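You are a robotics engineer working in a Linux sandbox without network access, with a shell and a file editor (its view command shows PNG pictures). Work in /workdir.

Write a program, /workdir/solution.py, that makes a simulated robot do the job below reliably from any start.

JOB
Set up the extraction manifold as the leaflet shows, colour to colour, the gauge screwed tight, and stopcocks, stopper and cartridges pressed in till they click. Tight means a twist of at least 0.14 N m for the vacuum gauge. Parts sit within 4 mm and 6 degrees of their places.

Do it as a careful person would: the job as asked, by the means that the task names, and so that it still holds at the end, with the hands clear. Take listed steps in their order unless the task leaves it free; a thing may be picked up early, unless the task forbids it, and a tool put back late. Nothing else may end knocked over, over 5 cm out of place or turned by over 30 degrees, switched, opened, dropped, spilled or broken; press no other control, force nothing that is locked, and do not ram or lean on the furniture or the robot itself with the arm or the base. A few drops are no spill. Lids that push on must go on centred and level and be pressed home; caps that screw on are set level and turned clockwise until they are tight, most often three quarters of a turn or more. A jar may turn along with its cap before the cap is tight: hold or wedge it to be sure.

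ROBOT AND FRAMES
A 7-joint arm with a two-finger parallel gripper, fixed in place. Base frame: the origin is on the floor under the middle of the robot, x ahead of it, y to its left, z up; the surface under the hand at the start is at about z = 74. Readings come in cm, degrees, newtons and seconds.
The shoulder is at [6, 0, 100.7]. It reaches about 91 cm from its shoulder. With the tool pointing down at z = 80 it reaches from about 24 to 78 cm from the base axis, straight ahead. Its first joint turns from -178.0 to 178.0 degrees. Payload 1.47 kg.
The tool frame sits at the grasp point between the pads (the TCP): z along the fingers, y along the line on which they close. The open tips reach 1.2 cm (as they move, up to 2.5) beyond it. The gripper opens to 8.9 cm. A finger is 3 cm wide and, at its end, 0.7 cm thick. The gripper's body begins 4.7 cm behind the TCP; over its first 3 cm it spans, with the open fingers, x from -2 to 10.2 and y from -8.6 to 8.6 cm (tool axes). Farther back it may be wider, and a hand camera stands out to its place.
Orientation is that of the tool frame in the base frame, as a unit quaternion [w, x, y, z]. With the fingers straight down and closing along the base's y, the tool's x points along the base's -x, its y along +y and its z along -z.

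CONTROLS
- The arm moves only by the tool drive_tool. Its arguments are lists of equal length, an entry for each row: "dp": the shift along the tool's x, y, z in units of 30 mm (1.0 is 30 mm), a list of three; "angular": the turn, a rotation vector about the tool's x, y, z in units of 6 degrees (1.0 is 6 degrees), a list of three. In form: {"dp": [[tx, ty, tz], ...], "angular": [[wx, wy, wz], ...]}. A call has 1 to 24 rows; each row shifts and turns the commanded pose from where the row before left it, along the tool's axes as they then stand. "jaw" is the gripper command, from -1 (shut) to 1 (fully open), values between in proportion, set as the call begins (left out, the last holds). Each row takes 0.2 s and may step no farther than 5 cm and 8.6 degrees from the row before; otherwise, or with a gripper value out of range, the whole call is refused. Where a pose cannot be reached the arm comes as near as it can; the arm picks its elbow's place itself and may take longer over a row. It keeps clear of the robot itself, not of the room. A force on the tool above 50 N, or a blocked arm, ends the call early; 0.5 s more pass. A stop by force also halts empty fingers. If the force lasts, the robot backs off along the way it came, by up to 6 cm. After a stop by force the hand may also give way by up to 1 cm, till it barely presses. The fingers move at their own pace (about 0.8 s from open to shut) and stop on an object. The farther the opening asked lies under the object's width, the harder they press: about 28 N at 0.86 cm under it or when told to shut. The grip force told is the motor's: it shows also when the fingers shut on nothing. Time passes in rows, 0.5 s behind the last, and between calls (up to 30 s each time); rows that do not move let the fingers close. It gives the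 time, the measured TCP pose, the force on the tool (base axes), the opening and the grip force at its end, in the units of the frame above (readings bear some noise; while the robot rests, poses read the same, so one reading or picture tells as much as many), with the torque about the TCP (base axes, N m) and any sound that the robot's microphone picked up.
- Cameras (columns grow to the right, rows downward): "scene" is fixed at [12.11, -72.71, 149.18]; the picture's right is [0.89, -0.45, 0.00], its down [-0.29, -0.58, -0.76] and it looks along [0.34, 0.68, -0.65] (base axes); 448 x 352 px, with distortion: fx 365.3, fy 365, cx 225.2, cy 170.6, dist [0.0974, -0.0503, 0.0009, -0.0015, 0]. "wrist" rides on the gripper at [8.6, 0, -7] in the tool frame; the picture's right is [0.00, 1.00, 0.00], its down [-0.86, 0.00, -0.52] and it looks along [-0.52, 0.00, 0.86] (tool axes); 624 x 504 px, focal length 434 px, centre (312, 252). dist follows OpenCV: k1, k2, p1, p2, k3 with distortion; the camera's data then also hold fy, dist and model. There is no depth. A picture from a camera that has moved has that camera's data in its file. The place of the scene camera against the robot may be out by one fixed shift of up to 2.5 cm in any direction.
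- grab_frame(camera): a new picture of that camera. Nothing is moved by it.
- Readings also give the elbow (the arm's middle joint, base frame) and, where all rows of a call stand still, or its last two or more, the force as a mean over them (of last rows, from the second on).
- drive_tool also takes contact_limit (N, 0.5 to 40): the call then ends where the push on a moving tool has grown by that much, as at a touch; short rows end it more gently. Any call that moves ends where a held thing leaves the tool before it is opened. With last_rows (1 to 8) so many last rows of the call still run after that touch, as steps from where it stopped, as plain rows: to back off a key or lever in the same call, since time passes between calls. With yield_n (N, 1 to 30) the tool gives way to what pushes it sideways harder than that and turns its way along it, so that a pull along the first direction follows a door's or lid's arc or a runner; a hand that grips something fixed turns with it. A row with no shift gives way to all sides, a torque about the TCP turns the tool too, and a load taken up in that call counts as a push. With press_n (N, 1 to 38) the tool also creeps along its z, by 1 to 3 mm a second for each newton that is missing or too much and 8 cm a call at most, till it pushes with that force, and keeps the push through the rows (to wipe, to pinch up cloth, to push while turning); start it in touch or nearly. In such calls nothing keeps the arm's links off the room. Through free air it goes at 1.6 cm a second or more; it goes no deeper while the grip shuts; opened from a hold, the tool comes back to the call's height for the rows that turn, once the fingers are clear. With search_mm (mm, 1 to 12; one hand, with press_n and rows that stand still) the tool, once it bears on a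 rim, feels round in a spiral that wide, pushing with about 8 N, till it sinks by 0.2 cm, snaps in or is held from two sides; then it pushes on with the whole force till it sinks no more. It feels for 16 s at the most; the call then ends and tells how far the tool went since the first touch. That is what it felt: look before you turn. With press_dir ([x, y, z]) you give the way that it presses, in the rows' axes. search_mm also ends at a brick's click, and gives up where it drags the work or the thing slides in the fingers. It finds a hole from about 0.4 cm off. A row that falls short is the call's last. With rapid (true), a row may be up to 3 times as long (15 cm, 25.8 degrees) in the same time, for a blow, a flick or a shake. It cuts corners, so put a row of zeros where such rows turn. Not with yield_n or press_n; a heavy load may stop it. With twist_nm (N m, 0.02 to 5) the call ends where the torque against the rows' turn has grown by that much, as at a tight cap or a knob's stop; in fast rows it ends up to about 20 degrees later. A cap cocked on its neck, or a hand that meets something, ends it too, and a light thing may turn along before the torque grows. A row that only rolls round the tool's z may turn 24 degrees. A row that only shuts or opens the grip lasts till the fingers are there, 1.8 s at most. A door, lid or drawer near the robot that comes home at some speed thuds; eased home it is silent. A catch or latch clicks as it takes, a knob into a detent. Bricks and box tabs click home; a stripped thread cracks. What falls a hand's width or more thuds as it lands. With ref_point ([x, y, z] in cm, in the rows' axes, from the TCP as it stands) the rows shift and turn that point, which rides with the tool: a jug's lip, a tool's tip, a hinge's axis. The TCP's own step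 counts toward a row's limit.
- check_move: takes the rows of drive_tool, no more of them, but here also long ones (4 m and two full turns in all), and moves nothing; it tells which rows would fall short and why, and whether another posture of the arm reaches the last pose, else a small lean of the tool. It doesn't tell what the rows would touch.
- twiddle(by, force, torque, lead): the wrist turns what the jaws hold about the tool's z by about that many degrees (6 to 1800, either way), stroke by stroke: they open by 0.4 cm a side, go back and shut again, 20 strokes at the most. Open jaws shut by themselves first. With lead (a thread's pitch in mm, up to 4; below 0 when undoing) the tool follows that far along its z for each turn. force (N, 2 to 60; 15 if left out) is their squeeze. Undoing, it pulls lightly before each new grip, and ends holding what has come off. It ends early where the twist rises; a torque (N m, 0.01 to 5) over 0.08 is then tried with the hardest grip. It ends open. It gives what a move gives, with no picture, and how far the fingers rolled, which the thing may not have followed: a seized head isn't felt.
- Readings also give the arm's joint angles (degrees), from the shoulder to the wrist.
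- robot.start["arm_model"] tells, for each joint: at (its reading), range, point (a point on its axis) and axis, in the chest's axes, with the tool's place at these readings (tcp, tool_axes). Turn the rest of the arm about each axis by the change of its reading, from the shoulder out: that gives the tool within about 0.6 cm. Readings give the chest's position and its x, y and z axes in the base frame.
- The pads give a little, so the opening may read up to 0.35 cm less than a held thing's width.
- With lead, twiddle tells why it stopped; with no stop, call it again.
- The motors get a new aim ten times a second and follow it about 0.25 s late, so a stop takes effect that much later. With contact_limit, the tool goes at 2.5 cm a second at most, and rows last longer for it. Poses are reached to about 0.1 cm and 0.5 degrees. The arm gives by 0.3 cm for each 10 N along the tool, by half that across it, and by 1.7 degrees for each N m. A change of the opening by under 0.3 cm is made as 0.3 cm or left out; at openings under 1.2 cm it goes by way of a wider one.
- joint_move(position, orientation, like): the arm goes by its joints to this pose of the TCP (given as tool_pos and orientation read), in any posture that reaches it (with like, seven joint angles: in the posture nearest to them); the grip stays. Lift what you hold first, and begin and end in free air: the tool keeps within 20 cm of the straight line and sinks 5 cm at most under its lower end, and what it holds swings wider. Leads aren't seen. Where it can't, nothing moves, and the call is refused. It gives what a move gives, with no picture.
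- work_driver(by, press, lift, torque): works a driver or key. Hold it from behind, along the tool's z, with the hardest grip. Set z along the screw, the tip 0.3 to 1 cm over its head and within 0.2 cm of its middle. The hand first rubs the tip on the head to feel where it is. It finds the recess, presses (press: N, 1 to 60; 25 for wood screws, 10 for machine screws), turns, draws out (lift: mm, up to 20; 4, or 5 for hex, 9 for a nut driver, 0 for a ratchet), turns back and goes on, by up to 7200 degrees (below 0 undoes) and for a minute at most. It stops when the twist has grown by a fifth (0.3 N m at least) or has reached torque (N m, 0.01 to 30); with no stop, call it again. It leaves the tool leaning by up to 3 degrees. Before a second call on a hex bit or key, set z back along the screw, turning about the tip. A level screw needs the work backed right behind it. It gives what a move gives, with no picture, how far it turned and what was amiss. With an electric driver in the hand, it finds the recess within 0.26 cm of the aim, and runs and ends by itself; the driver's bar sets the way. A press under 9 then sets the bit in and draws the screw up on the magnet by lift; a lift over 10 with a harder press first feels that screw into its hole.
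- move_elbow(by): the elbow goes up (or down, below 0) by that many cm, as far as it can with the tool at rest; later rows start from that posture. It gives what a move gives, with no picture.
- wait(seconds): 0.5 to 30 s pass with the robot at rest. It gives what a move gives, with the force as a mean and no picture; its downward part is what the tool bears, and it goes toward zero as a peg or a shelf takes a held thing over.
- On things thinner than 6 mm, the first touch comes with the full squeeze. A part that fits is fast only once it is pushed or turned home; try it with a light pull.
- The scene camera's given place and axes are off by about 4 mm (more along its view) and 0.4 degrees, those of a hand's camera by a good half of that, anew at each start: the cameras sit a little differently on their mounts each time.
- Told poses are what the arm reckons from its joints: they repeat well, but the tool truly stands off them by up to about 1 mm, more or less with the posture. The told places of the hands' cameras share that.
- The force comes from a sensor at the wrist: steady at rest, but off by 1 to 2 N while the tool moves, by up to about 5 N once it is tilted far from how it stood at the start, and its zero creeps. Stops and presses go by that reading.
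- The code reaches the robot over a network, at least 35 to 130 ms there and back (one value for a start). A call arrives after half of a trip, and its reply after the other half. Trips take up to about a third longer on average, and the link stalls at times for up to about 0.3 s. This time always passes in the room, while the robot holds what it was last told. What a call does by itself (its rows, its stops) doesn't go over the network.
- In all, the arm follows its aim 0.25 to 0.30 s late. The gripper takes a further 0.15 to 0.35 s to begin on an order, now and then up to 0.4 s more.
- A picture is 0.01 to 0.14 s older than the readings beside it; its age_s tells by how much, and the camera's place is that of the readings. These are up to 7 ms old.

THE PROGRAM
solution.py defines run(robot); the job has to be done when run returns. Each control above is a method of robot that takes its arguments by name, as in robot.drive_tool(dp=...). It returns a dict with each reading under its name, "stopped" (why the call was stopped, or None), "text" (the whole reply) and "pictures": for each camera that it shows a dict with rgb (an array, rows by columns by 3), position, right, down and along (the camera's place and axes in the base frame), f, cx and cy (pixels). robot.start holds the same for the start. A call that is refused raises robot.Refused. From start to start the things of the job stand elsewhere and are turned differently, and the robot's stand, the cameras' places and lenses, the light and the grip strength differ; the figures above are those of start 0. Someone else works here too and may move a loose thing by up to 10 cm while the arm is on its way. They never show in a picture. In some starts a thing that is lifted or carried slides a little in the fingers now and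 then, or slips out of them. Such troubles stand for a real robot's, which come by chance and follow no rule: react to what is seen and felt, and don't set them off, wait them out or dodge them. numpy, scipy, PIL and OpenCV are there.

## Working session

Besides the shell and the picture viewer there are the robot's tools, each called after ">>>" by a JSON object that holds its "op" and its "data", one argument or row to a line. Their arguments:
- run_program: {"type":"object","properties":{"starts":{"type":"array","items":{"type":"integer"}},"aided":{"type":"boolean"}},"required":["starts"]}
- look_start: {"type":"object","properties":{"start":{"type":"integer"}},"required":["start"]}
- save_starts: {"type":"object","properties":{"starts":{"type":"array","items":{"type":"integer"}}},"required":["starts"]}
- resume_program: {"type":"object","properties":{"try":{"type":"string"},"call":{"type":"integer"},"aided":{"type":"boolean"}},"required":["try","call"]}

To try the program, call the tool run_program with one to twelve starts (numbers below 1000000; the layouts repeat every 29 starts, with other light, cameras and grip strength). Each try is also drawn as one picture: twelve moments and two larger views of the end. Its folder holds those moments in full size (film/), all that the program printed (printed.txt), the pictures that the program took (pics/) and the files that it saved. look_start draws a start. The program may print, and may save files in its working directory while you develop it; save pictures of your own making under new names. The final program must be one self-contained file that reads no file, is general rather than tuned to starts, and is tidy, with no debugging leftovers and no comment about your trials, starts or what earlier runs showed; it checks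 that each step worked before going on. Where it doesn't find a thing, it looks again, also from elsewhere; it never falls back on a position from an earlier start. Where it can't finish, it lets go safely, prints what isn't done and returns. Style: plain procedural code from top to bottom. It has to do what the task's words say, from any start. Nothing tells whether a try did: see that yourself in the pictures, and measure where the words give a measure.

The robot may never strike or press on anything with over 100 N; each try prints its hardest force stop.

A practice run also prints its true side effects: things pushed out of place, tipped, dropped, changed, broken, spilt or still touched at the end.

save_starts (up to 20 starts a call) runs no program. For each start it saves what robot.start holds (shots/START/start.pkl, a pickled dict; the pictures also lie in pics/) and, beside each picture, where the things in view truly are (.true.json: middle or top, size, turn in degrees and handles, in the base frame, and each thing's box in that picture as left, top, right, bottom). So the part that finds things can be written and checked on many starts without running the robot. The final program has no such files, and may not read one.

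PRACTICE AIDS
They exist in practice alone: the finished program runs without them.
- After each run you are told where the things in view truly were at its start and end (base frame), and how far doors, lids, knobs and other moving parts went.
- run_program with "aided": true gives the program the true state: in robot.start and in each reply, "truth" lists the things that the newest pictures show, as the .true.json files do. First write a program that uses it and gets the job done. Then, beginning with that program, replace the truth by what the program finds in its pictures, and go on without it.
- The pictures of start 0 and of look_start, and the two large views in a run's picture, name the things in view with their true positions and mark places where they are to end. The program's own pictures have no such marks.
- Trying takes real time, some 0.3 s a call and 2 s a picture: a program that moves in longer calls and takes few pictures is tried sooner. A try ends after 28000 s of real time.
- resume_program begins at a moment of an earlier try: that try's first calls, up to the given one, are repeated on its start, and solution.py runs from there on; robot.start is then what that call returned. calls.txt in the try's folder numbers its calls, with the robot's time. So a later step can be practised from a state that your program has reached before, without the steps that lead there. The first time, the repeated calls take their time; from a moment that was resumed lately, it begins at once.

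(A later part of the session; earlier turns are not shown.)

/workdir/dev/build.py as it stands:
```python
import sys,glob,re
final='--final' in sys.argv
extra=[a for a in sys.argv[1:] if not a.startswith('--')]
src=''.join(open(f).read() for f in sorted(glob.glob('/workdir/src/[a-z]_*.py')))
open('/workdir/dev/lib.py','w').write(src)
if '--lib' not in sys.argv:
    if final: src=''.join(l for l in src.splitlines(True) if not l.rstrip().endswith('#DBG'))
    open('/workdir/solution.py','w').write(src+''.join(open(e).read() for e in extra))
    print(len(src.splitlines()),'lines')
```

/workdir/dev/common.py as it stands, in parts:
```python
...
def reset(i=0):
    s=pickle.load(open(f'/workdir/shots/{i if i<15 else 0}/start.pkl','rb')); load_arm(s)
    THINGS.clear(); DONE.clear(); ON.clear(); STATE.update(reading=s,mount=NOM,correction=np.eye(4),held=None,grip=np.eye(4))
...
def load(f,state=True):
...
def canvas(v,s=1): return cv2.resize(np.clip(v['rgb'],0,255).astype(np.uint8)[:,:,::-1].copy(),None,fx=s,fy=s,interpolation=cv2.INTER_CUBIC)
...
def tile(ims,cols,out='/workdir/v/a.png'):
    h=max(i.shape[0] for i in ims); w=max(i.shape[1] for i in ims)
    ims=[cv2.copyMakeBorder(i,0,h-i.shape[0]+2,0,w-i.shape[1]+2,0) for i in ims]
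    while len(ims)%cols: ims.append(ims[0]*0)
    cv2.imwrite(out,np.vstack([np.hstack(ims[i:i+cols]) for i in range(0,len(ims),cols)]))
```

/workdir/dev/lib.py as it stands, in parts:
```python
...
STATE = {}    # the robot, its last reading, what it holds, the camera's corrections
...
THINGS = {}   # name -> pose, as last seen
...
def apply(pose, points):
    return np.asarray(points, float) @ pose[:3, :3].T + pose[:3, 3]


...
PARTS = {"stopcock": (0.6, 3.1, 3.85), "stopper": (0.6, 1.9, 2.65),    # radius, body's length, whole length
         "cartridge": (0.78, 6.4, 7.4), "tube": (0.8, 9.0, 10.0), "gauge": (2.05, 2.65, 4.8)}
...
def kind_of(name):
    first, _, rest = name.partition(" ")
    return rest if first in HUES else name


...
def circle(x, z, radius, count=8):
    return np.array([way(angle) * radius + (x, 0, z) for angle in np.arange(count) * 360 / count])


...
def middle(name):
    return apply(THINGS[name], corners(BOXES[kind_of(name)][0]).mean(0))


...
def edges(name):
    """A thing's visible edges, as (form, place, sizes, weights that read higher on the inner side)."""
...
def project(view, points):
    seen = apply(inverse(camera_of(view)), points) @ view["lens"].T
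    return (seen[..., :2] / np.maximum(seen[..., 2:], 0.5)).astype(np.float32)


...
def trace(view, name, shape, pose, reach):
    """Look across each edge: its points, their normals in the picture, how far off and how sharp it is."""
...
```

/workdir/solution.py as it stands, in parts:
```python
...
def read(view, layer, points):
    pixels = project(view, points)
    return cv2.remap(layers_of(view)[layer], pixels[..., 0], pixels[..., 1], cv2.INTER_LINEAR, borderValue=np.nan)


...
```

View /workdir/runs/015_start0/film.png

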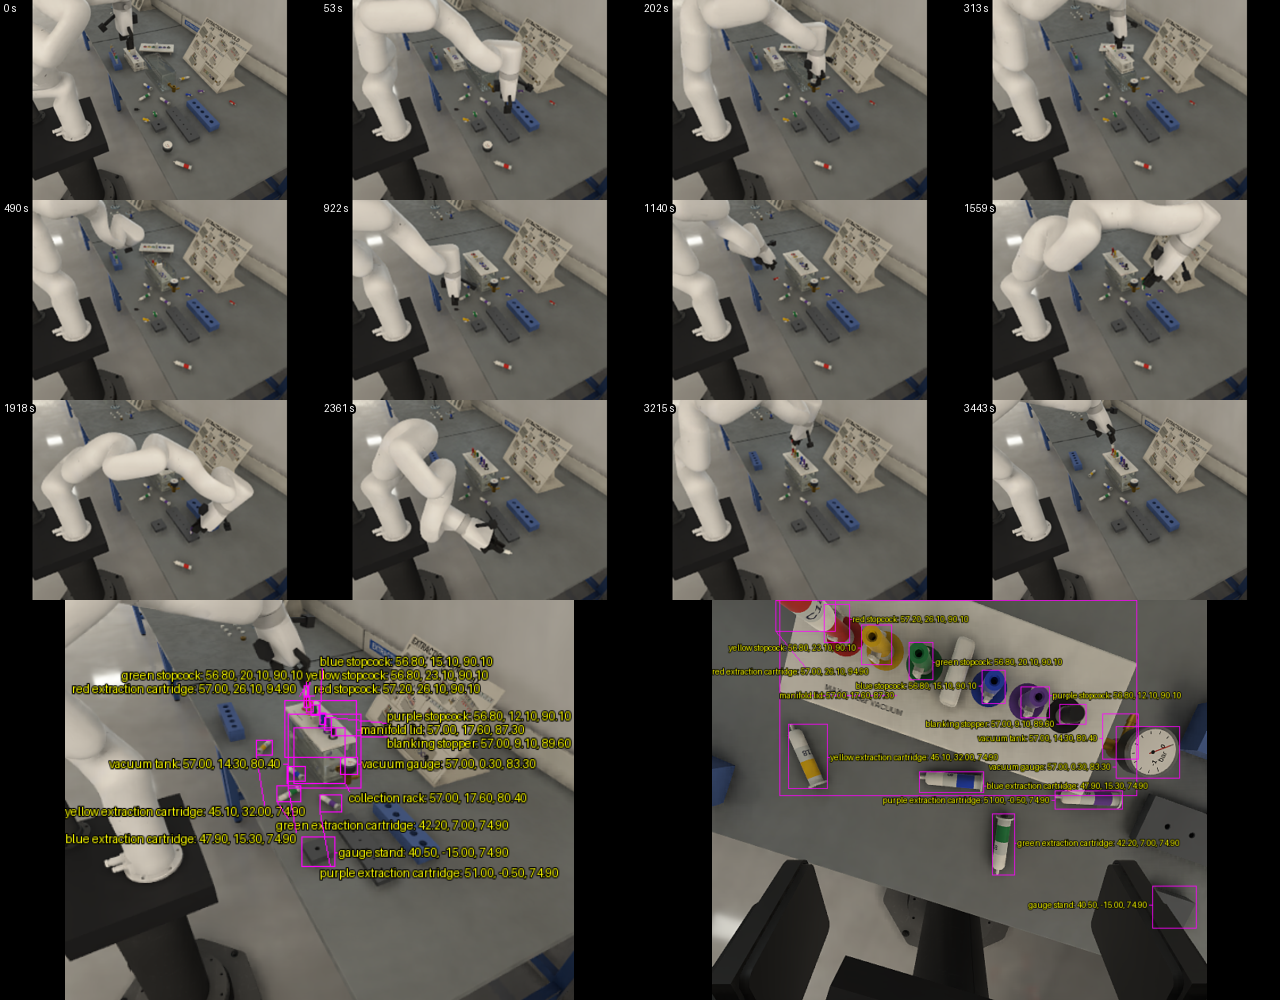

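```bash
cd /workdir; for d in runs/015_start0 runs/015_start9; do ls -l --time-style=full-iso $d | awk '{print $7,$9}' | sort | sed -n '2,4p;$p'; du -sh $d; ls $d/pics | wc -l; done; df -h . | tail -1; sed -n 200,420p runs/015_start0/log.txt | sed 's/drive_tool: stopped in row [0-9]*: the force on.*heard/STOP/' | cut -c1-150
```

```text
00:00:00.000000000 calls.txt
00:00:00.000000000 film.png
06:52:29.560549001 solution.py
08:05:27.724621206 film
67M	runs/015_start0
380
00:00:00.000000000 calls.txt
00:00:00.000000000 film.png
06:52:29.807376986 solution.py
07:38:02.156561062 film
124M	runs/015_start9
526
/dev/vda        252G  2.4G   79G   3% /
518 t901 hop (0, 0) h1.01 off [-0.01  0.03]
519 t903 press 5 F[-1.3, -1.2, -3.3] at [57.03 17.51 84.28]
523 t908 measure lid 0.75 d[-0.    0.01 -0.26] r[-0.2  0.2  0. ] at [57.03 17.52 84.02]
523 t908 seated lid [-0.01 -0.02  0.04] [-0.5  0.  -0.1]
523 t908 === stopper
527 t915 measure stopper 0.77 d[-0.29 -0.03 -0.01] r[-0.2 -0.1 -2. ] at [34.28  0.76 74.59]
527 t915 measure stopper 0.19 d[0.14 0.45 0.  ] r[-1.1  0.2  9. ] at [29.62  1.16 74.6 ]
527 t915 measure stopper 0.79 d[-0.46 -0.08 -0.01] r[ 0.1 -0.   2. ] at [34.28  0.76 74.59]
527 t915 plan stopper -> None cost 11.8 hold 0.2 w1.2 pitch 0 head 0 seat [ 40.7 -24.9  74.6] -5
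531 t923 measure stopper 0.65 d[ 0.03  0.04 -0.04] r[-0.   0.1  0.2] at [34.23  0.74 74.55]
534 t928 gap 1.25 for 1.2
539 t938 STOP None F[-0.1, -0.7, 0.6] at [41.59, -24.99, 76.54]
545 t946 measure stopper 0.76 d[-0.31  0.   -0.01] r[ 0.8  0.1 -6.5] at [ 40.69 -24.68  74.59]
545 t946 measure stopper 0.29 d[-0.43  0.04  0.01] r[ 1.4  0.3 -2.5] at [ 31.59 -22.48  74.61]
545 t946 measure stopper 0.26 d[ 0.23 -0.23 -0.  ] r[-0.1 -0.  -0.9] at [ 40.62 -38.12  74.6 ]
545 t946 measure stopper 0.77 d[-0.03 -0.22 -0.  ] r[-0.1  0.2  0.5] at [ 40.69 -24.68  74.55]
545 t946 plan stopper -> lid cost 1.6 hold 0.7 w1.2 pitch 60 head 0 seat [8.5 0.  6.9] 165
549 t952 measure stopper 0.81 d[-0.04  0.01 -0.01] r[-0.1 -0.2 -0.2] at [ 40.73 -24.69  74.54]
555 t962 gap 1.25 for 1.2
558 t967 refused it found no way there; nothing moved
566 t986 measure stopper 0.63 d[-0.    0.04 -0.06] r[ 0.4 -0.4  0.3] at [57.09  8.95 93.05]
566 t986 measure lid 0.54 d[ 0.01 -0.02  0.  ] r[-0.3 -0.   0.1] at [57.04 17.5  84.02]
570 t992 STOP None F[0.1, -1.8, 0.2] at [59.28, 8.44, 92.62]
570 t992 hop (0, 0) h0.72 off [ 0.01 -0.01]
571 t993 press 5 F[-0.9, -2.2, 5.1] at [57.13  8.98 91.64]
574 t998 STOP None F[0.0, -1.6, 0.3] at [59.42, 8.39, 92.65]
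574 t998 hop (1, 0) h0.73 off [ 0.18 -0.08]
575 t999 press 5 F[-0.8, -2.1, 5.2] at [57.28  8.95 91.65]
580 t1008 STOP None F[-0.2, -1.6, 0.2] at [59.1, 8.54, 91.97]
580 t1008 hop (-1, 0) h0.05 off [-0.14  0.06]
581 t1010 press 12 F[-0.2, -1.9, 11.2] at [56.98  9.05 90.96]
582 t1011 press 18 F[-1.5, -2.4, 18.1] at [56.99  9.04 90.93]
583 t1013 drive_tool: None heard snap F[-1.4, -2.8, 22.5] at [59.12, 8.49, 91.66]
583 t1013 press 24 F[-1.4, -2.8, 22.5] at [56.95  9.02 90.69]
584 t1015 press 2 F[1.3, -0.5, 2.0] at [56.8   9.01 90.7 ]
588 t1020 measure stopper 0.83 d[0.1  0.02 0.03] r[-0.   0.   0.1] at [56.91  9.03 90.73]
588 t1020 seated stopper [-0.02  0.19 -0.19] [ 0.5 -0.   0.7]
588 t1020 === red stopcock
593 t1026 measure red stopcock 0.72 d[ 0.01  0.19 -0.02] r[176.8   8.5   0.7] at [ 82.42 -16.    74.58]
593 t1026 measure red stopcock 0.76 d[-0.03 -0.16 -0.04] r[178.8  -1.2   1. ] at [ 82.43 -16.    74.56]
593 t1026 plan red stopcock -> None cost 17.1 hold 4.3 w3.9 pitch 20 head 90 seat [ 43.5 -32.7  74.6] -41
597 t1034 measure red stopcock 0.00 d[0. 0. 0.] r[108.   -0.    1.2] at [ 82.43 -16.    74.56]
601 t1039 measure red stopcock 0.67 d[-0.1  -0.14 -0.01] r[-157.9    3.6    0.4] at [ 86.83 -13.52  74.59]
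601 t1039 measure red stopcock 0.00 d[0. 0. 0.] r[84.  -0.   0.9] at [ 82.43 -16.    74.56]
602 t1040 TROUBLE red stopcock: the red stopcock was not where it had been
606 t1046 measure red stopcock 0.69 d[-0.07 -0.11 -0.01] r[-158.1    2.1   -2.9] at [ 86.87 -13.5   74.59]
606 t1046 measure red stopcock 0.70 d[-0.1  -0.05 -0.01] r[-5.8  0.8 -0.6] at [ 86.94 -13.5   74.59]
606 t1046 plan red stopcock -> None cost 22.1 hold 10.0 w2.0 pitch 40 head 24 seat [43.1 25.9 74.6] 4
611 t1056 measure red stopcock 0.67 d[ 0.15 -0.01 -0.03] r[-17.9  -1.3   0.6] at [ 86.8  -13.45  74.55]
615 t1062 gap 2.25 for 2.05
619 t1072 refused it found no way there; nothing moved
623 t1087 STOP None F[0.6, 0.4, 2.1] at [44.67, 26.69, 77.26]
629 t1095 measure red stopcock 0.85 d[-0.2  -0.07 -0.05] r[-177.3    2.2   -8.4] at [43.1  25.9  74.55]
629 t1095 measure red stopcock 0.67 d[-0.    0.09 -0.  ] r[-18.5  -1.2   4.7] at [43.08 25.88 74.84]
629 t1095 plan red stopcock -> stopcock stand cost 4.9 hold 0.5 w1.2 pitch 60 head 0 seat [-4.8  0.   4.7] -15
633 t1105 measure red stopcock 0.74 d[-0.12  0.04 -0.07] r[19.7  1.3  2. ] at [43.22 25.88 74.49]
635 t1112 STOP None F[1.2, 1.1, 2.0] at [42.29, 25.7, 76.56]
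635 t1112 touch 0.07
639 t1115 gap 1.15 for 1.2
641 t1118 TROUBLE red stopcock: there is no clear way for the arm
643 t1126 STOP None F[1.3, 1.2, 1.2] at [42.17, 25.75, 76.8]
649 t1135 measure red stopcock 0.80 d[-0.18 -0.   -0.04] r[166.1  -3.1   8.4] at [43.3  25.41 74.56]
649 t1135 measure red stopcock 0.85 d[-0.13  0.41 -0.05] r[-36.3  -0.5  -0.4] at [43.29 25.41 74.52]
649 t1135 plan red stopcock -> stopcock stand cost 5.0 hold 0.5 w1.2 pitch 60 head 0 seat [8.  0.  4.7] -45
653 t1143 measure red stopcock 0.70 d[-0.11 -0.01 -0.01] r[ 1.9 -0.4  0.3] at [43.4  25.43 74.51]
655 t1150 STOP None F[1.7, 1.2, 1.9] at [42.44, 25.38, 76.55]
655 t1150 touch 0.00
657 t1152 gap 1.2 for 1.2
660 t1157 refused it found no way there; nothing moved
669 t1176 measure red stopcock 0.42 d[-0.    0.03 -0.01] r[ 0.6  0.  -7.6] at [ 50.98 -26.49  80.87]
669 t1176 measure stopcock stand 0.99 d[ 0.   -0.02  0.03] r[-0.1 -0.   0. ] at [ 51.03 -18.51  74.  ]
673 t1182 STOP None F[0.4, -1.3, 0.7] at [52.87, -27.62, 80.5]
673 t1182 hop (0, 0) h0.66 off [0.04 0.05]
674 t1184 press 5 F[-0.7, -0.5, 5.6] at [ 51.1  -26.46  79.34]
679 t1190 STOP None F[0.3, -1.1, 0.5] at [52.97, -27.75, 80.52]
679 t1190 hop (1, 0) h0.66 off [ 0.19 -0.1 ]
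680 t1192 press 5 F[-0.5, -0.5, 5.3] at [ 51.2  -26.59  79.34]
685 t1198 STOP None F[0.6, -1.2, 0.5] at [52.75, -27.59, 80.49]
685 t1198 hop (-1, 0) h0.64 off [-0.06  0.08]
686 t1200 press 5 F[-0.7, -0.4, 5.6] at [ 50.98 -26.43  79.33]
689 t1205 STOP None F[0.5, -1.2, 0.3] at [52.93, -27.59, 80.46]
689 t1205 hop (0, 1) h0.62 off [0.12 0.11]
690 t1206 press 5 F[-1.0, -0.4, 5.6] at [ 51.17 -26.46  79.31]
693 t1211 STOP None F[0.5, -1.3, 0.4] at [52.8, -27.74, 80.51]
693 t1211 hop (0, -1) h0.66 off [-0.01 -0.07]
694 t1212 press 5 F[-0.4, -0.5, 5.4] at [ 51.04 -26.58  79.34]
699 t1219 STOP None F[0.6, -1.5, 0.1] at [53.08, -27.94, 80.53]
699 t1219 hop (2, 0) h0.68 off [ 0.28 -0.27]
700 t1220 press 5 F[-0.6, -0.8, 5.7] at [ 51.33 -26.81  79.38]
704 t1229 STOP None F[0.6, -1.2, 0.2] at [52.68, -27.6, 79.75]
704 t1229 hop (-2, 0) h-0.09 off [-0.13  0.12]
708 t1234 measure red stopcock 0.68 d[ 0.02 -0.11 -0.09] r[ 0.1  0.  -4.8] at [ 50.91 -26.53  78.52]
712 t1241 measure red stopcock 0.70 d[ 0.22 -0.07  0.08] r[  0.5  -1.5 178.6] at [ 51.13 -26.6   78.6 ]
712 t1241 plan red stopcock -> lid cost 1.2 hold 0.9 w1.2 pitch 0 head 180 seat [-8.5  0.   8.1] -90
717 t1251 measure red stopcock 0.78 d[-0.09 -0.02  0.11] r[-0.2  0.  -2.2] at [ 51.03 -26.61  78.71]
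722 t1257 gap 1.25 for 1.2
732 t1270 measure red stopcock 0.62 d[ 0.01  0.01 -0.08] r[-0.3 -1.   0.6] at [57.13 25.96 94.29]
732 t1270 measure lid 0.73 d[-0.09  0.01 -0.01] r[-0.1  0.1 -0.3] at [56.95 17.51 84.02]
735 t1278 STOP None F[0.4, -0.4, 0.6] at [57.05, 26.01, 94.01]
735 t1278 hop (0, 0) h0.04 off [0.   0.01]
736 t1280 press 12 F[0.7, -1.0, 11.2] at [57.21 26.04 92.14]
737 t1281 drive_tool: None heard snap F[-2.3, -2.4, 18.2] at [57.14, 26.04, 93.88]
737 t1281 press 18 F[-2.3, -2.4, 18.2] at [57.23 26.04 92.03]
738 t1283 press 2 F[0.4, 0.2, 3.1] at [57.   25.97 92.03]
742 t1288 measure red stopcock 0.67 d[-0.01 -0.    0.04] r[ 0.  -0.1  0. ] at [56.99 25.97 92.07]
742 t1288 seated red stopcock [ 0.11  0.05 -0.05] [ 0.1  0.  -0.2]
742 t1288 === yellow stopcock
747 t1296 measure yellow stopcock 0.74 d[-0.24 -0.15 -0.01] r[165.9  -1.9  -1.5] at [35.7  -7.37 74.59]
747 t1296 measure yellow stopcock 0.74 d[-0.31 -0.12 -0.02] r[ 1.654e+02  1.000e-01 -2.000e-01] at [35.7  -7.37 74.58]
747 t1296 plan yellow stopcock -> None cost 12.1 hold 0.8 w2.0 pitch 0 head 0 seat [ 40.1 -24.8  74.6] -5
751 t1305 measure yellow stopcock 0.77 d[ 0.02  0.04 -0.09] r[-2.   1.5  0.1] at [35.66 -7.39 74.5 ]
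756 t1312 gap 2.05 for 2.05
761 t1322 STOP None F[0.1, -0.4, 0.2] at [42.19, -25.01, 76.61]
767 t1330 measure yellow stopcock 0.88 d[-0.14  0.05 -0.05] r[-170.3   -1.7   -8.4] at [ 40.18 -24.74  74.55]
767 t1330 measure yellow stopcock 0.76 d[-0.04 -0.17 -0.02] r[ 0.4  0.3 -0.7] at [ 40.17 -24.74  74.59]
767 t1330 plan yellow stopcock -> stopcock stand cost 5.0 hold 0.6 w1.2 pitch 60 head 0 seat [1.6 0.  4.7] -15
771 t1337 measure yellow stopcock 0.64 d[-0.14  0.04 -0.08] r[-16.9  -0.9  -1.5] at [ 40.32 -24.8   74.47]
773 t1344 STOP None F[1.3, 1.7, 1.9] at [39.33, -24.7, 76.57]
773 t1344 touch 0.10
777 t1348 gap 1.2 for 1.2
780 t1353 refused it found no way there; nothing moved
787 t1368 measure yellow stopcock 0.38 d[ 0.    0.05 -0.01] r[  1.    0.2 -15.8] at [ 51.   -20.21  80.95]
787 t1368 measure stopcock stand 1.00 d[ 0.01 -0.03 -0.02] r[ 0.  -0.   0.1] at [ 51.04 -18.54  73.98]
789 t1372 STOP None F[0.2, -1.2, -0.2] at [53.09, -20.38, 80.47]
789 t1372 hop (0, 0) h0.64 off [-0.01  0.04]
790 t1374 press 5 F[0.0, -1.3, 5.0] at [ 51.05 -20.11  79.3 ]
793 t1378 STOP None F[0.2, -1.1, -0.2] at [53.27, -20.4, 80.47]
793 t1378 hop (1, 0) h0.63 off [0.18 0.  ]
794 t1380 press 5 F[-0.8, -0.6, 5.1] at [ 51.25 -20.13  79.29]
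799 t1386 STOP None F[0.1, -1.4, 0.2] at [52.9, -20.37, 80.44]
799 t1386 hop (-1, 0) h0.62 off [-0.24  0.07]
800 t1388 press 5 F[-0.3, -1.3, 5.2] at [ 50.84 -20.08  79.27]
805 t1394 STOP None F[0.3, -1.4, 0.2] at [53.05, -20.27, 80.43]
805 t1394 hop (0, 1) h0.60 off [-0.05  0.14]
806 t1396 press 5 F[-1.1, -0.8, 6.1] at [ 51.02 -20.01  79.27]
811 t1402 STOP None F[0.3, -1.3, 0.0] at [53.03, -20.63, 80.47]
811 t1402 hop (0, -1) h0.64 off [-0.09 -0.23]
812 t1403 press 5 F[-0.8, -0.8, 5.3] at [ 50.98 -20.37  79.32]
817 t1410 STOP None F[0.3, -1.3, 0.2] at [53.42, -20.5, 80.47]
817 t1410 hop (2, 0) h0.64 off [ 0.31 -0.1 ]
818 t1412 press 5 F[-0.7, -0.8, 5.1] at [ 51.39 -20.24  79.31]
822 t1420 STOP None F[0.8, -1.4, 0.3] at [52.69, -20.39, 79.7]
822 t1420 hop (-2, 0) h-0.12 off [-0.45  0.07]
826 t1425 measure yellow stopcock 0.64 d[ 0.3  -0.09 -0.04] r[-0.   0.  -9.3] at [ 50.9  -20.2   78.52]
830 t1431 measure yellow stopcock 0.72 d[0.2  0.01 0.06] r[-0.  0. -3.] at [ 51.11 -20.19  78.59]
830 t1431 plan yellow stopcock -> lid cost 3.5 hold 0.7 w1.2 pitch 0 head 180 seat [-5.5  0.   8.1] -90
834 t1438 measure yellow stopcock 0.79 d[-0.06 -0.02  0.03] r[-0.1 -0.  -2. ] at [ 51.04 -20.21  78.62]
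839 t1444 gap 1.25 for 1.2
849 t1458 measure yellow stopcock 0.59 d[ 0.01  0.01 -0.06] r[-0.  -1.1  0.5] at [57.02 22.93 94.25]
849 t1458 measure lid 0.74 d[-0.07 -0.03 -0.02] r[0.1 0.1 0.1] at [56.88 17.47 84.  ]
853 t1466 STOP None F[0.1, -0.8, 0.1] at [57.07, 23.0, 94.51]
853 t1466 hop (0, 0) h0.56 off [0.01 0.02]
854 t1467 press 5 F[0.2, -1.0, 0.2] at [57.02 22.98 92.16]
855 t1469 press 12 F[-1.2, -2.0, 11.5] at [57.13 23.   92.06]
856 t1471 drive_tool: None heard snap F[-2.5, -2.2, 17.7] at [57.14, 23.02, 93.81]
856 t1471 press 18 F[-2.5, -2.2, 17.7] at [57.13 23.02 91.97]
857 t1472 press 2 F[2.3, 1.1, 2.6] at [56.91 22.94 91.95]
861 t1477 measure yellow stopcock 0.71 d[-0.05  0.03 -0.03] r[-0.   0.1 -0.1] at [56.86 22.97 91.92]
861 t1477 seated yellow stopcock [ 0.16 -0.01 -0.19] [-0.5 -0.  -0.1]
861 t1477 === green stopcock
866 t1485 measure green stopcock 0.72 d[-0.08  0.21 -0.02] r[164.5   4.2  -0.3] at [42.06 -8.76 74.58]
866 t1485 measure green stopcock 0.71 d[ 0.24  0.2  -0.02] r[164.6   3.   -0.2] at [42.06 -8.76 74.58]
866 t1485 plan green stopcock -> None cost 12.1 hold 0.8 w2.0 pitch 0 head 0 seat [ 40.1 -24.8  74.6] -5
870 t1494 measure green stopcock 0.74 d[ 0.03 -0.02 -0.11] r[-0.5  1.2 -0.3] at [42.04 -8.79 74.46]
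875 t1501 gap 2.05 for 2.05
881 t1513 STOP None F[0.2, -0.8, 0.9] at [42.18, -24.99, 76.58]
887 t1521 measure green stopcock 0.73 d[-0.11 -0.08 -0.01] r[165.7  -3.2  -1.1] at [ 40.16 -24.69  74.59]
887 t1521 measure green stopcock 0.73 d[-0.06 -0.16 -0.02] r[ 0.3  0.5 -0.3] at [ 40.16 -24.69  74.54]
887 t1521 plan green stopcock -> stopcock stand cost 5.1 hold 0.6 w1.2 pitch 60 head 0 seat [8.  0.  4.7] -45
891 t1529 measure green stopcock 0.67 d[-0.1   0.02 -0.01] r[ 1.2 -0.   0.4] at [ 40.26 -24.72  74.58]
897 t1539 gap 1.2 for 1.2
900 t1544 refused it found no way there; nothing moved
909 t1565 measure green stopcock 0.33 d[ 0.05  0.07 -0.02] r[ 1.1 -1.1 -3.5] at [ 50.93 -26.59  80.92]
909 t1565 measure stopcock stand 0.99 d[ 0.06 -0.04  0.05] r[-0.1 -0.   0.1] at [ 51.1  -18.58  74.03]
912 t1570 STOP None F[0.4, -1.4, 0.4] at [52.93, -27.71, 80.44]
912 t1570 hop (0, 0) h0.71 off [-0.01  0.01]
913 t1572 press 5 F[-0.6, -0.9, 5.3] at [ 51.13 -26.59  79.44]
916 t1576 STOP None F[0.4, -1.6, 0.4] at [53.1, -27.85, 80.43]
916 t1576 hop (1, 0) h0.71 off [ 0.12 -0.15]
917 t1578 press 5 F[-0.7, -0.9, 5.1] at [ 51.29 -26.72  79.44]
920 t1583 STOP None F[0.1, -1.6, 0.8] at [52.77, -27.6, 80.4]
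920 t1583 hop (-1, 0) h0.69 off [-0.2   0.15]
921 t1584 press 5 F[-0.6, -1.0, 5.4] at [ 50.95 -26.46  79.41]
924 t1592 STOP None F[0.5, -1.6, 0.4] at [53.05, -27.56, 79.68]
924 t1592 hop (0, 1) h-0.05 off [0.09 0.12]
928 t1597 measure green stopcock 0.70 d[ 0.13 -0.25  0.02] r[ 0.1  0.  -6.6] at [ 51.33 -26.69  78.7 ]
932 t1603 measure green stopcock 0.73 d[-0.16  0.07  0.01] r[ 0.1 -0.1  2.8] at [ 51.17 -26.61  78.71]
932 t1603 plan green stopcock -> lid cost 2.7 hold 0.6 w1.2 pitch 0 head 180 seat [-2.5  0.   8.1] -90
936 t1610 measure green stopcock 0.79 d[0.07 0.05 0.  ] r[ 0.1  0.1 -2.7] at [ 51.24 -26.56  78.72]
939 t1615 gap 1.25 for 1.2
949 t1628 measure green stopcock 0.50 d[ 0.01 -0.01 -0.02] r[-0.3 -1.1  0.9] at [57.03 19.94 94.41]
949 t1628 measure lid 0.84 d[-0.05 -0.02 -0.01] r[0.1 0.2 0.1] at [56.84 17.45 83.99]
951 t1634 STOP None F[0.0, -0.3, 0.7] at [56.98, 19.91, 94.04]
951 t1634 hop (0, 0) h0.14 off [0.02 0.01]
952 t1636 press 12 F[-1.0, -0.1, 10.7] at [57.13 19.95 92.19]
953 t1638 drive_tool: None heard snap F[-1.5, -0.4, 16.2] at [57.05, 19.93, 93.89]
953 t1638 press 18 F[-1.5, -0.4, 16.2] at [57.1  19.95 92.09]
954 t1639 press 2 F[2.4, 1.5, 1.7] at [56.98 19.95 92.08]
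958 t1644 measure green stopcock 0.63 d[-0.06 -0.01 -0.02] r[-0.1 -0.  -0.3] at [56.93 19.94 92.06]
958 t1644 seated green stopcock [ 0.06 -0.01 -0.04] [-0.3  0.6 -0.2]
958 t1644 === blue stopcock
963 t1652 measure blue stopcock 0.70 d[-0.21 -0.22 -0.01] r[165.7  -6.3   0.5] at [64.33 -0.7  74.59]
963 t1652 measure blue stopcock 0.78 d[ 0.11  0.09 -0.05] r[166.5  -1.7   8.3] at [64.29 -0.68 74.55]
963 t1652 plan blue stopcock -> None cost 12.5 hold 0.8 w2.0 pitch 0 head 0 seat [ 40.1 -24.8  74.5] -5
968 t1664 measure blue stopcock 0.61 d[0.1  0.   0.09] r[-3.3  1.2 -0.3] at [64.22 -0.61 74.64]
973 t1671 gap 1.85 for 2.05
978 t1684 STOP None F[-0.1, -0.1, 0.0] at [42.24, -24.92, 76.8]
984 t1692 measure blue stopcock 0.75 d[-0.13  0.02 -0.01] r[165.    0.8  -1.4] at [ 40.21 -24.68  74.59]
984 t1692 measure blue stopcock 0.83 d[-0.13 -0.21 -0.05] r[-0.8  0.2 -0.9] at [ 40.21 -24.68  74.59]
984 t1692 plan blue stopcock -> stopcock stand cost 5.0 hold 0.6 w1.2 pitch 60 head 0 seat [8.  0.  4.7] -45
988 t1700 measure blue stopcock 0.68 d[-0.13  0.03 -0.04] r[6.9 0.3 1.2] at [ 40.34 -24.73  74.54]
990 t1706 STOP None F[1.1, 2.1, 1.8] at [39.38, -24.66, 76.56]
990 t1706 touch 0.05
994 t1710 gap 1.2 for 1.2
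997 t1714 refused it found no way there; nothing moved
1004 t1730 measure blue stopcock 0.39 d[ 0.    0.04 -0.04] r[ 1.2  0.1 -5.2] at [ 51.11 -26.63  80.91]
1004 t1730 measure stopcock stand 0.99 d[-0.01  0.04 -0.02] r[ 0.1 -0.  -0.1] at [ 51.09 -18.54  74.01]
1006 t1735 STOP None F[0.1, -1.1, 0.4] at [52.75, -27.81, 80.55]
1006 t1735 hop (0, 0) h0.69 off [ 0.01 -0.01]
1007 t1736 press 5 F[-1.1, -0.4, 5.2] at [ 51.14 -26.57  79.37]
1012 t1743 STOP None F[0.3, -1.1, 0.2] at [52.81, -27.95, 80.55]
```

```bash
cd /workdir; for d in runs/013_*; do echo $d $(stat -c %y $d/solution.py | cut -c12-19) $(stat -c %y $d/film | cut -c12-19) $(wc -l < $d/calls.txt); done
cat > dev/lg.py <<'E'
"""compact log: lg.py run start [from-call to-call | step name]"""
import sys,re
run,st=sys.argv[1:3]
L=open(f'/workdir/runs/{int(run):03d}_start{st}/log.txt').read().splitlines()
a=sys.argv[3:]
if len(a)==2 and a[0].isdigit(): L=[l for l in L if int(a[0])<=int(l.split()[0])<=int(a[1])]
elif a:
    out=[];on=False
    for l in L:
        if '===' in l: on=any(x in l for x in a)
        if on: out.append(l)
    L=out
for l in L:
    if 'the force on the tool changed' in l: continue
    l=re.sub(r' t\d+ ',' ',l,1); l=l.replace('measure','m').replace('stopcock','sc').replace('cartridge','ct')
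    l=re.sub(r'\[ *','[',l); l=re.sub(r' *\]',']',l); l=re.sub(r' +',' ',l); l=re.sub(r'(?<![\d])0\.(?=\d)','.',l); l=re.sub(r'-?0\.(?=[ \]])','0',l)
    print(l[:150])
E
python dev/lg.py 15 0 "red cartridge" | grep -v "press 5" | head -120
```

```text
runs/013_start0 06:24:40 06:26:54 95
runs/013_start1 06:25:17 06:27:27 100
runs/013_start10 06:24:39 06:26:58 98
runs/013_start12 06:25:20 06:27:08 77
runs/013_start3 06:25:14 06:27:22 98
runs/013_start4 06:24:40 06:26:59 98
runs/013_start7 06:24:39 06:26:57 97
runs/013_start9 06:25:19 06:27:27 99
1162 === red ct
1166 m red ct .94 d[.06 .4 .01] r[-2.1 .9 1.2] at [42.39 -40.3 75.06]
1166 m red ct .96 d[.07 .28 .02] r[2.7 1.2 -1.2] at [42.39 -40.29 75.07]
1166 plan red ct -> None cost 11.9 hold .0 w1.6 pitch 0 head 180 seat [38.4 -33.1 75.1] -13
1170 m red ct .92 d[0 -.02 .01] r[-.2 -1.3 -.1] at [42.37 -40.3 75.08]
1175 gap 1.55 for 1.56
1186 m red ct .90 d[-.27 -.38 0] r[1.3 .6 -1.3] at [38.59 -32.78 75.05]
1186 m red ct .91 d[-.08 -.38 .01] r[1.8 1. -1.] at [38.61 -32.79 75.06]
1186 plan red ct -> red sc cost 1.1 hold .5 w1.6 pitch 60 head 0 seat [0 0 6.6] 0
1190 m red ct .93 d[.05 .01 -.02] r[.2 -.9 .1] at [38.56 -32.79 75.04]
1192 touch .02
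1194 gap 1.45 for 1.56
1197 refused it found no way there; nothing moved
1205 m red ct .45 d[.02 .01 -.02] r[.2 -.9 .2] at [57.06 25.86 100.95]
1205 m lid .68 d[-.03 .07 .03] r[.1 0 -.2] at [56.84 17.46 84.07]
1205 m red sc .44 d[.05 .07 -.03] r[0 -.1 -9.5] at [56.97 25.97 92.11]
1208 m lid .77 d[0 -.01 -.01] r[0 0 0] at [56.84 17.46 84.06]
1214 m red ct .46 d[.02 .01 -.02] r[.2 -.7 .2] at [57.11 25.85 101.03]
1214 m lid .69 d[0 .02 .02] r[.1 0 0] at [56.84 17.47 84.08]
1214 m red sc .46 d[.04 .05 -.06] r[0 -.1 -9.5] at [56.96 25.95 92.1]
1217 hop (0, 0) h.66 off [.01 -.01]
1223 hop (1, 0) h.75 off [.03 .09]
1229 hop (-1, 0) h.75 off [-.04 -.14]
1235 hop (0, 1) h.74 off [-.2 .02]
1241 hop (0, -1) h.82 off [.16 .06]
1247 hop (2, 0) h.70 off [.1 .16]
1252 hop (-2, 0) h.77 off [-.05 -.28]
1258 hop (1, 1) h.76 off [.01 .17]
1264 hop (-1, -1) h.77 off [.18 -.16]
1270 hop (1, -1) h.76 off [.24 .03]
1276 hop (-1, 1) h.76 off [-.17 -.12]
1280 hop (3, 0) h.77 off [.12 .47]
1286 hop (-3, 0) h.76 off [-.12 -.51]
1288 TROUBLE red ct: the red ct would not go into the red sc
1300 m red ct .91 d[-.2 -.38 .01] r[2.1 .9 -1.2] at [39.34 -31.48 75.06]
1300 m red ct .93 d[-.02 -.01 .01] r[0 .9 0] at [39.35 -31.49 75.]
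1300 plan red ct -> red sc cost .6 hold .0 w1.6 pitch 60 head 0 seat [0 0 6.6] -105
1304 m red ct .93 d[.04 -.01 -.01] r[.2 -.9 .1] at [39.33 -31.46 74.99]
1306 touch .01
1310 gap 1.45 for 1.56
1319 m red ct .35 d[.02 .01 -.01] r[.1 -1.5 .2] at [57.05 25.92 101.06]
1319 m lid .96 d[-.02 .01 -.04] r[-.1 0 -.1] at [56.83 17.49 84.03]
1319 m red sc .57 d[-.03 0 -.01] r[.1 0 11.] at [56.92 25.97 92.04]
1321 hop (0, 0) h.80 off [.06 0]
1327 hop (1, 0) h.73 off [.13 -.03]
1331 hop (-1, 0) h.80 off [.03 -.01]
1337 hop (0, 1) h.82 off [.14 .19]
1343 hop (0, -1) h.77 off [-.04 -.05]
1349 hop (2, 0) h.81 off [.31 -.03]
1355 hop (-2, 0) h.81 off [-.38 .16]
1361 hop (1, 1) h.83 off [.15 .1]
1367 hop (-1, -1) h.80 off [-.09 .02]
1372 hop (1, -1) h.73 off [-.03 -.07]
1377 hop (-1, 1) h.79 off [-.11 .23]
1383 hop (3, 0) h.81 off [.33 -.2]
1389 hop (-3, 0) h.79 off [-.49 .17]
1391 TROUBLE red ct: the red ct would not go into the red sc
1403 m red ct .93 d[-.16 -.4 .02] r[2.3 1.2 -1.] at [39.33 -31.56 75.07]
1403 m red ct .93 d[.01 0 -.01] r[.1 .4 -.1] at [39.34 -31.57 75.07]
1403 plan red ct -> red sc cost .6 hold .0 w1.6 pitch 60 head 0 seat [0 0 6.6] -120
1407 m red ct .91 d[.02 -.01 -.01] r[.1 -.6 .1] at [39.33 -31.54 75.06]
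1413 gap 1.45 for 1.56
1422 m red ct .37 d[.03 .01 .1] r[.1 -1.5 .3] at [56.97 25.97 101.1]
1422 m lid .99 d[-.04 -.06 .02] r[0 0 -.1] at [56.79 17.43 84.05]
1422 m red sc .54 d[.01 0 .01] r[0 0 .6] at [56.91 25.91 92.07]
1424 hop (0, 0) h.67 off [.01 .04]
1430 hop (1, 0) h.71 off [.17 -.11]
1436 hop (-1, 0) h.66 off [-.1 .07]
1442 hop (0, 1) h.67 off [.09 .17]
1448 hop (0, -1) h.67 off [-.07 -.15]
1452 hop (2, 0) h.71 off [.3 -.16]
1458 hop (-2, 0) h.67 off [-.22 .16]
1462 hop (1, 1) h.69 off [.31 .13]
1468 hop (-1, -1) h.48 off [-.21 0]
1474 hop (1, -1) h.45 off [.08 -.08]
1476 press 12 F[-1.7, -.4, 11.1] at [57.09 25.77 98.76]
1477 drive_tool: None heard snap F[-2.4, -1.0, 17.7] at [58.55, 24.91, 96.89]
1477 press 18 F[-2.4, -1.0, 17.7] at [57.09 25.77 98.38]
1478 press 2 F[.3, 1.5, 1.4] at [57.07 25.8 98.39]
1482 m red ct .84 d[-.29 .13 .17] r[0 -.1 -1.8] at [56.78 25.92 98.56]
1482 seated red ct [-.09 .23 -.16] [-.2 -.5 -1.8]/workdir/dev/lg.py:15: DeprecationWarning: 'count' is passed as positional argument
  l=re.sub(r' t\d+ ',' ',l,1); l=l.replace('measure','m').replace('stopcock','sc').replace('cartridge','ct')
```

```bash
cd /workdir; sed -i "s/l,1); l=l.replace/l,count=1); l=l.replace/" dev/lg.py; cat dev/common.py; ls runs/015_start0/pics | head -8; sed -n 780,790p runs/015_start0/calls.txt | cut -c1-200
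```

```text
import sys,pickle,glob,time,os,subprocess
subprocess.run([sys.executable,'/workdir/dev/build.py','--lib'])
sys.path.insert(0,'/workdir/dev')
from lib import *
import lib
NOM=frame(np.array([[0, 1, 0], [-0.8554, 0, -0.518], [-0.518, 0, 0.8554]]).T, (8.6, 0, -7.02))
def reset(i=0):
    s=pickle.load(open(f'/workdir/shots/{i if i<15 else 0}/start.pkl','rb')); load_arm(s)
    THINGS.clear(); DONE.clear(); ON.clear(); STATE.update(reading=s,mount=NOM,correction=np.eye(4),held=None,grip=np.eye(4))
import json
_idx={}
def load(f,state=True):
    d=pickle.load(open(f,'rb'))
    if 'pictures' in d: STATE['reading']=d['state']; v=make_view(d['pictures']['wrist'])
    else:
        STATE['reading']=d['reading']
        if 'state' in d:
            D=os.path.dirname(f)
            if D not in _idx: _idx[D]={(tuple(j['position']),j['age_s']):g for g in glob.glob(D+'/pics/*wrist.json') for j in [json.load(open(g))]}
            d['picture']['rgb']=cv2.imread(_idx[D][(tuple(np.round(d['picture']['position'],2).tolist()),d['picture']['age_s'])][:-4]+'png')[:,:,::-1]
            if state:
                STATE.update(d['state'])
                for a,b in ((THINGS,'things'),(ON,'on'),(DONE,'done')): a.clear(); a.update(d[b])
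            else: STATE['mount']=d['state']['mount']
        v=make_view(d['picture'])
    v['name']=f[-24:-4]; return v
def marks(run):
    return {' '.join(l.split()[2:]):int(l.split()[0]) for l in open(f'/workdir/runs/{run}/log.txt')}
def views(run,a=0,b=9999,state=False):
    return [load(f,state) for f in sorted(glob.glob(f'/workdir/runs/{run}/v*.pkl')) if a<int(f[-8:-4])<=b]
def survey_views(run): return views(run,0,marks(run)['survey done'])
def canvas(v,s=1): return cv2.resize(np.clip(v['rgb'],0,255).astype(np.uint8)[:,:,::-1].copy(),None,fx=s,fy=s,interpolation=cv2.INTER_CUBIC)
def draw_boxes(im,v,names,s=1):
    for n in names:
        for b in BOXES[kind_of(n)]:
            p=project(v,apply(THINGS[n],corners(b)))
            if np.abs(p).max()>3000: continue
            p=((p+.5)*s).astype(int)
            for i in range(8):
                for k in (1,2,4):
                    if not i&k: cv2.line(im,tuple(map(int,p[i])),tuple(map(int,p[i|k])),(0,255,255),1)
def draw_fit(v,name,pose=None,s=3,size=None,gamma=0.7):
    pts,n,off,sh=trace(v,name,edges(name),THINGS[name] if pose is None else pose,3); px=project(v,pts)
    im=(255*(canvas(v,s)/255.)**gamma).astype(np.uint8)
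    for p,nn,o,w in zip(px,n,off,sh):
        q=(p+.5)*s; cv2.circle(im,(int(q[0]),int(q[1])),max(1,int(s*np.ptp(px,axis=0).max()/(size or 400)*1.2)),(0,255,0) if w>.5 and abs(o)<1 else (0,0,255),-1)
    if len(px)==0: return im[:50,:50]
    lo=np.maximum((px.min(0)-14)*s,0).astype(int); hi=((px.max(0)+14)*s).astype(int)
    im=im[lo[1]:hi[1],lo[0]:hi[0]]
    if size: k=size/max(im.shape[:2]); im=cv2.resize(im,None,fx=k,fy=k,interpolation=cv2.INTER_AREA if k<1 else cv2.INTER_CUBIC)
    return im
def tile(ims,cols,out='/workdir/v/a.png'):
    h=max(i.shape[0] for i in ims); w=max(i.shape[1] for i in ims)
    ims=[cv2.copyMakeBorder(i,0,h-i.shape[0]+2,0,w-i.shape[1]+2,0) for i in ims]
    while len(ims)%cols: ims.append(ims[0]*0)
    cv2.imwrite(out,np.vstack([np.hstack(ims[i:i+cols]) for i in range(0,len(ims),cols)]))
000_scene.json
000_scene.png
000_wrist.json
000_wrist.png
003_wrist.json
003_wrist.png
007_wrist.json
007_wrist.png
780 1352.6 s joint_move
781 1358.2 s drive_tool
782 1362.9 s drive_tool
783 1364.0 s wait
784 1364.1 s grab_frame
785 1366.8 s drive_tool
786 1367.9 s wait
787 1368.0 s grab_frame
788 1369.3 s drive_tool
789 1372.2 s drive_tool
790 1373.6 s drive_tool
```

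```bash
cd /workdir/dev; cat > t_see.py <<'E'
from common import *
# t_see.py run call:name,name[:half] ...
run=sys.argv[1]; reset(int(run.split('start')[1])); ims=[]
for a in sys.argv[2:]:
    c,names,*h=a.split(':'); names=[n.replace('_',' ').replace(' sc',' stopcock').replace(' ct',' cartridge').replace('sc stand','stopcock stand') for n in names.split(',')]; h=int(h[0]) if h else 90
    v=load(f'/workdir/runs/{run}/v{int(c):04d}.pkl'); s=int(round(420/2/h+.49))
    im=(255*(canvas(v,s)/255.)**0.55).astype(np.uint8); c0=None
    for n in names:
        pts,nn,off,sh=trace(v,n,edges(n),THINGS[n],3); px=project(v,pts)
        if c0 is None:
            k=kind_of(n); c0=project(v,apply(THINGS[n],(0,0,-PARTS[k][2]*(0.8 if n==STATE['held'] else .4))) if k in PARTS else middle(n))
        for p,o,w in zip(px,off,sh):
            q=(p+.5)*s; cv2.circle(im,(int(q[0]),int(q[1])),1,(0,255,0) if w>.5 and abs(o)<1 else (0,0,255),-1)
    im=cv2.getRectSubPix(im,(2*h*s,2*h*s),(float(c0[0]*s),float(c0[1]*s))); im=cv2.resize(im,(420,420),interpolation=cv2.INTER_AREA)
    cv2.putText(im,a,(3,14),0,.45,(0,255,255)); ims.append(im)
tile(ims,min(3,len(ims)))
E
python t_see.py 015_start0 787:yellow_sc,sc_stand:110 669:red_sc,sc_stand:110 566:stopper,lid:110 1205:red_ct,red_sc,lid:130 1319:red_ct,red_sc,lid:130 849:yellow_sc,lid:130
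```

```text
(no output)
```

View /workdir/v/a.png

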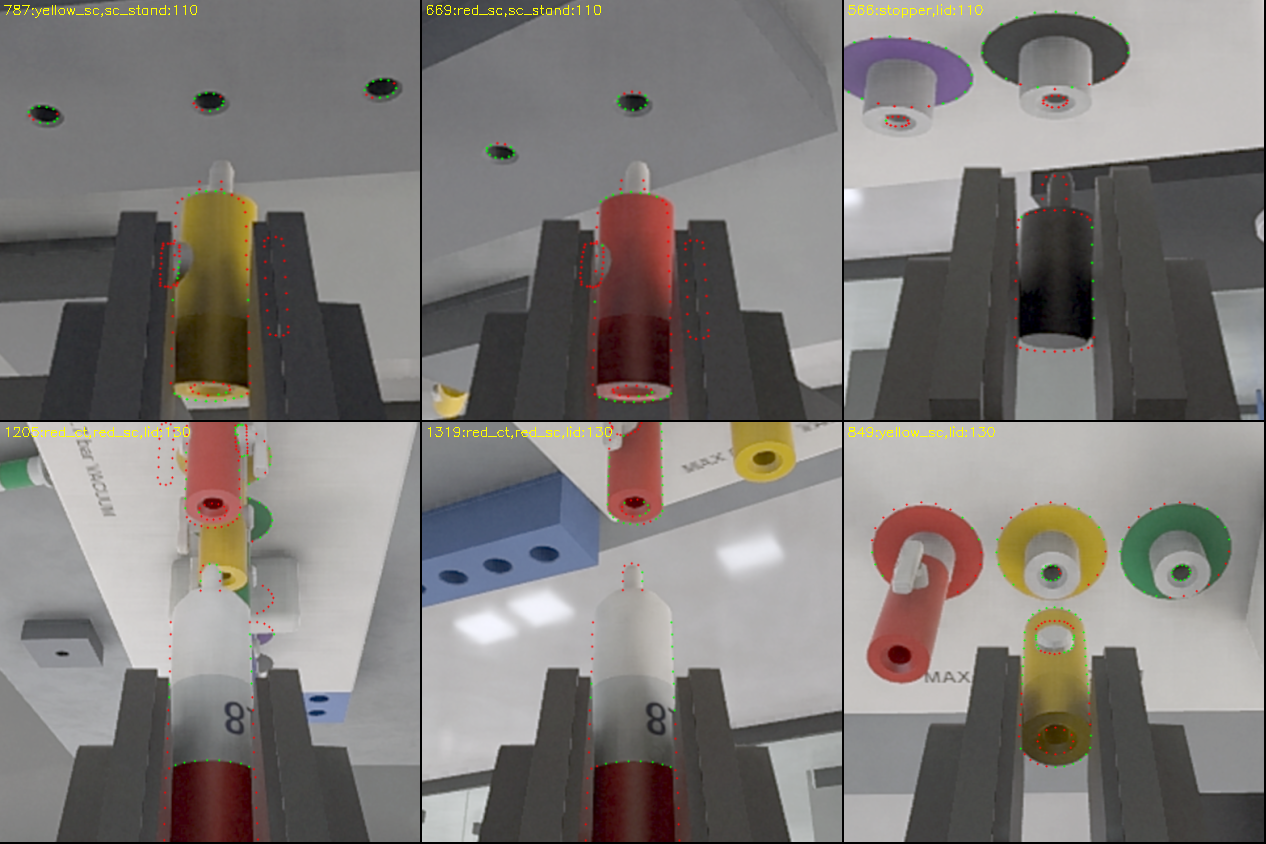

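```bash
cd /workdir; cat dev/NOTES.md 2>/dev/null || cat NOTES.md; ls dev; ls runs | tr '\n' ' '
```

```text
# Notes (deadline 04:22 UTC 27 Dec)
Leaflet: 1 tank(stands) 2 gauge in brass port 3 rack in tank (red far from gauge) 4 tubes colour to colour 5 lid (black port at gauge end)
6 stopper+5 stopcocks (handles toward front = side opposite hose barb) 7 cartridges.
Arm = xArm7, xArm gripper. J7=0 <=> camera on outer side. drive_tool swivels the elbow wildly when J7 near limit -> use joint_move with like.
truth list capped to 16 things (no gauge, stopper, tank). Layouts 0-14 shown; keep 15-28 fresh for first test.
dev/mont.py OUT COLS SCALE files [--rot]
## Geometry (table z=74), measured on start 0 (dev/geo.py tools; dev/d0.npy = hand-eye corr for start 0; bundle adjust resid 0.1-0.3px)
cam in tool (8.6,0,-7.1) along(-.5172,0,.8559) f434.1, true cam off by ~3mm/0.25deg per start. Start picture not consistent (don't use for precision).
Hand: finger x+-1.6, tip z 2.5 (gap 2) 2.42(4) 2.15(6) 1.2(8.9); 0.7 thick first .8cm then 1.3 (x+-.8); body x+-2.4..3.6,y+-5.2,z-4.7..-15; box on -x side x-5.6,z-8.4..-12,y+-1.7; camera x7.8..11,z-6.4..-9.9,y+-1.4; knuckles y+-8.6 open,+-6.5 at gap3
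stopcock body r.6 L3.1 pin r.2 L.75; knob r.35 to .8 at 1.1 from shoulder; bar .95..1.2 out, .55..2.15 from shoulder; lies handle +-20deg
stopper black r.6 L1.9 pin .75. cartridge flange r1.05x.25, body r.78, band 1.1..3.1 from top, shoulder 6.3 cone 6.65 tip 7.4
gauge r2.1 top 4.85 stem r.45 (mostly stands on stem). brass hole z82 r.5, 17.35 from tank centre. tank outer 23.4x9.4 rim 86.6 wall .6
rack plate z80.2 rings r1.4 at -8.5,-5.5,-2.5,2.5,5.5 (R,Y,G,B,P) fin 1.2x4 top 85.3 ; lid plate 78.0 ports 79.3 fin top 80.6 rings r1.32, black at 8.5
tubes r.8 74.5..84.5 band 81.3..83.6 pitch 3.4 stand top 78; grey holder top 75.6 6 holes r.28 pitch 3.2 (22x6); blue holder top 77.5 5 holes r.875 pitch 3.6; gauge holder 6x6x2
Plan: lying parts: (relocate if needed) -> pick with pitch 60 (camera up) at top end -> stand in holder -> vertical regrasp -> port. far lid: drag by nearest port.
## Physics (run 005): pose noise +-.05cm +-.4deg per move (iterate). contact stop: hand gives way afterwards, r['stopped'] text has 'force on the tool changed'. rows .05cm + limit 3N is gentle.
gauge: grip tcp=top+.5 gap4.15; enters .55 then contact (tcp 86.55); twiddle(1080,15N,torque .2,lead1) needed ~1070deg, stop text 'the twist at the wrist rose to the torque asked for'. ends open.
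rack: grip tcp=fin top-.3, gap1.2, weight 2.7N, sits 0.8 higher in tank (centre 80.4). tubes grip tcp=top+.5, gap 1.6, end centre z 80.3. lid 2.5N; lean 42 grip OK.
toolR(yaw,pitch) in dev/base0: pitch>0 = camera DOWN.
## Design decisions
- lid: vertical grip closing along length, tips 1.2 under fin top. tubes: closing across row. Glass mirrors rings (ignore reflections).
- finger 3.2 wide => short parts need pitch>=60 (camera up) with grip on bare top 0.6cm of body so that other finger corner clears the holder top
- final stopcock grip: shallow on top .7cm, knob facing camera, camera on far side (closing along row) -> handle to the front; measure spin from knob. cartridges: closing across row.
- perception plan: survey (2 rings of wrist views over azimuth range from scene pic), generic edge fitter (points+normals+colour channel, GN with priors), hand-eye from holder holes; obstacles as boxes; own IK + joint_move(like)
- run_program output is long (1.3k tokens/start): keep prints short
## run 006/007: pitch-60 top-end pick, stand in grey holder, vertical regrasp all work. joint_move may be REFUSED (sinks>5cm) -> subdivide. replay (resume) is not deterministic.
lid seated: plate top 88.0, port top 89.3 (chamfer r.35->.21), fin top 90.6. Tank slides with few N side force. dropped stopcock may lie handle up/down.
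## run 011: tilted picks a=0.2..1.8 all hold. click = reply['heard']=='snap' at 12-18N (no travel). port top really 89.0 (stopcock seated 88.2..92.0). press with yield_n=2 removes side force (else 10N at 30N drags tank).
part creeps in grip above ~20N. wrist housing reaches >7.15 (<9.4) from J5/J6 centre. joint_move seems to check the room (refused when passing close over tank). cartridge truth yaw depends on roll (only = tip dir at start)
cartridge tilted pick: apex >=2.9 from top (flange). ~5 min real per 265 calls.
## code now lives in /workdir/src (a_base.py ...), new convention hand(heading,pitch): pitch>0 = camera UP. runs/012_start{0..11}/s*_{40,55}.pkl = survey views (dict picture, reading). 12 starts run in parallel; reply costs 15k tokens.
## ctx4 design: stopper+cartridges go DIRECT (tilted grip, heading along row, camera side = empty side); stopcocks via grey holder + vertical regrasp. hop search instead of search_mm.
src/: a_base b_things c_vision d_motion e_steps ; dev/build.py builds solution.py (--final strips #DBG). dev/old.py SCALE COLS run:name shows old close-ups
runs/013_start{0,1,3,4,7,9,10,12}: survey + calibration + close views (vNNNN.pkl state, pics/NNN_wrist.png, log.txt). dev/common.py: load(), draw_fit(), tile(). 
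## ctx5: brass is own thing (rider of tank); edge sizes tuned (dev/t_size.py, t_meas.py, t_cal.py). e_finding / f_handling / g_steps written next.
base0.py
build.py
cal1.py
common.py
d0.npy
exp0.py
geo.py
kin0.py
lg.py
lib.py
m1.py
m2.py
m3.py
mont.py
old.py
sv.py
t_brass.py
t_cal.py
t_cand.py
t_find.py
t_meas.py
t_plan.py
t_rim.py
t_rim2.py
t_see.py
t_size.py
truth.py
002_start1 003_start0 004_start0 005_start0 006_start0 007_start0 008_start0 009_start0 010_start0 011_start0 012_start0 012_start1 012_start10 012_start11 012_start2 012_start3 012_start4 012_start5 012_start6 012_start7 012_start8 012_start9 013_start0 013_start1 013_start10 013_start12 013_start3 013_start4 013_start7 013_start9 014_start0 014_start3 014_start9 015_start0 015_start9 
```

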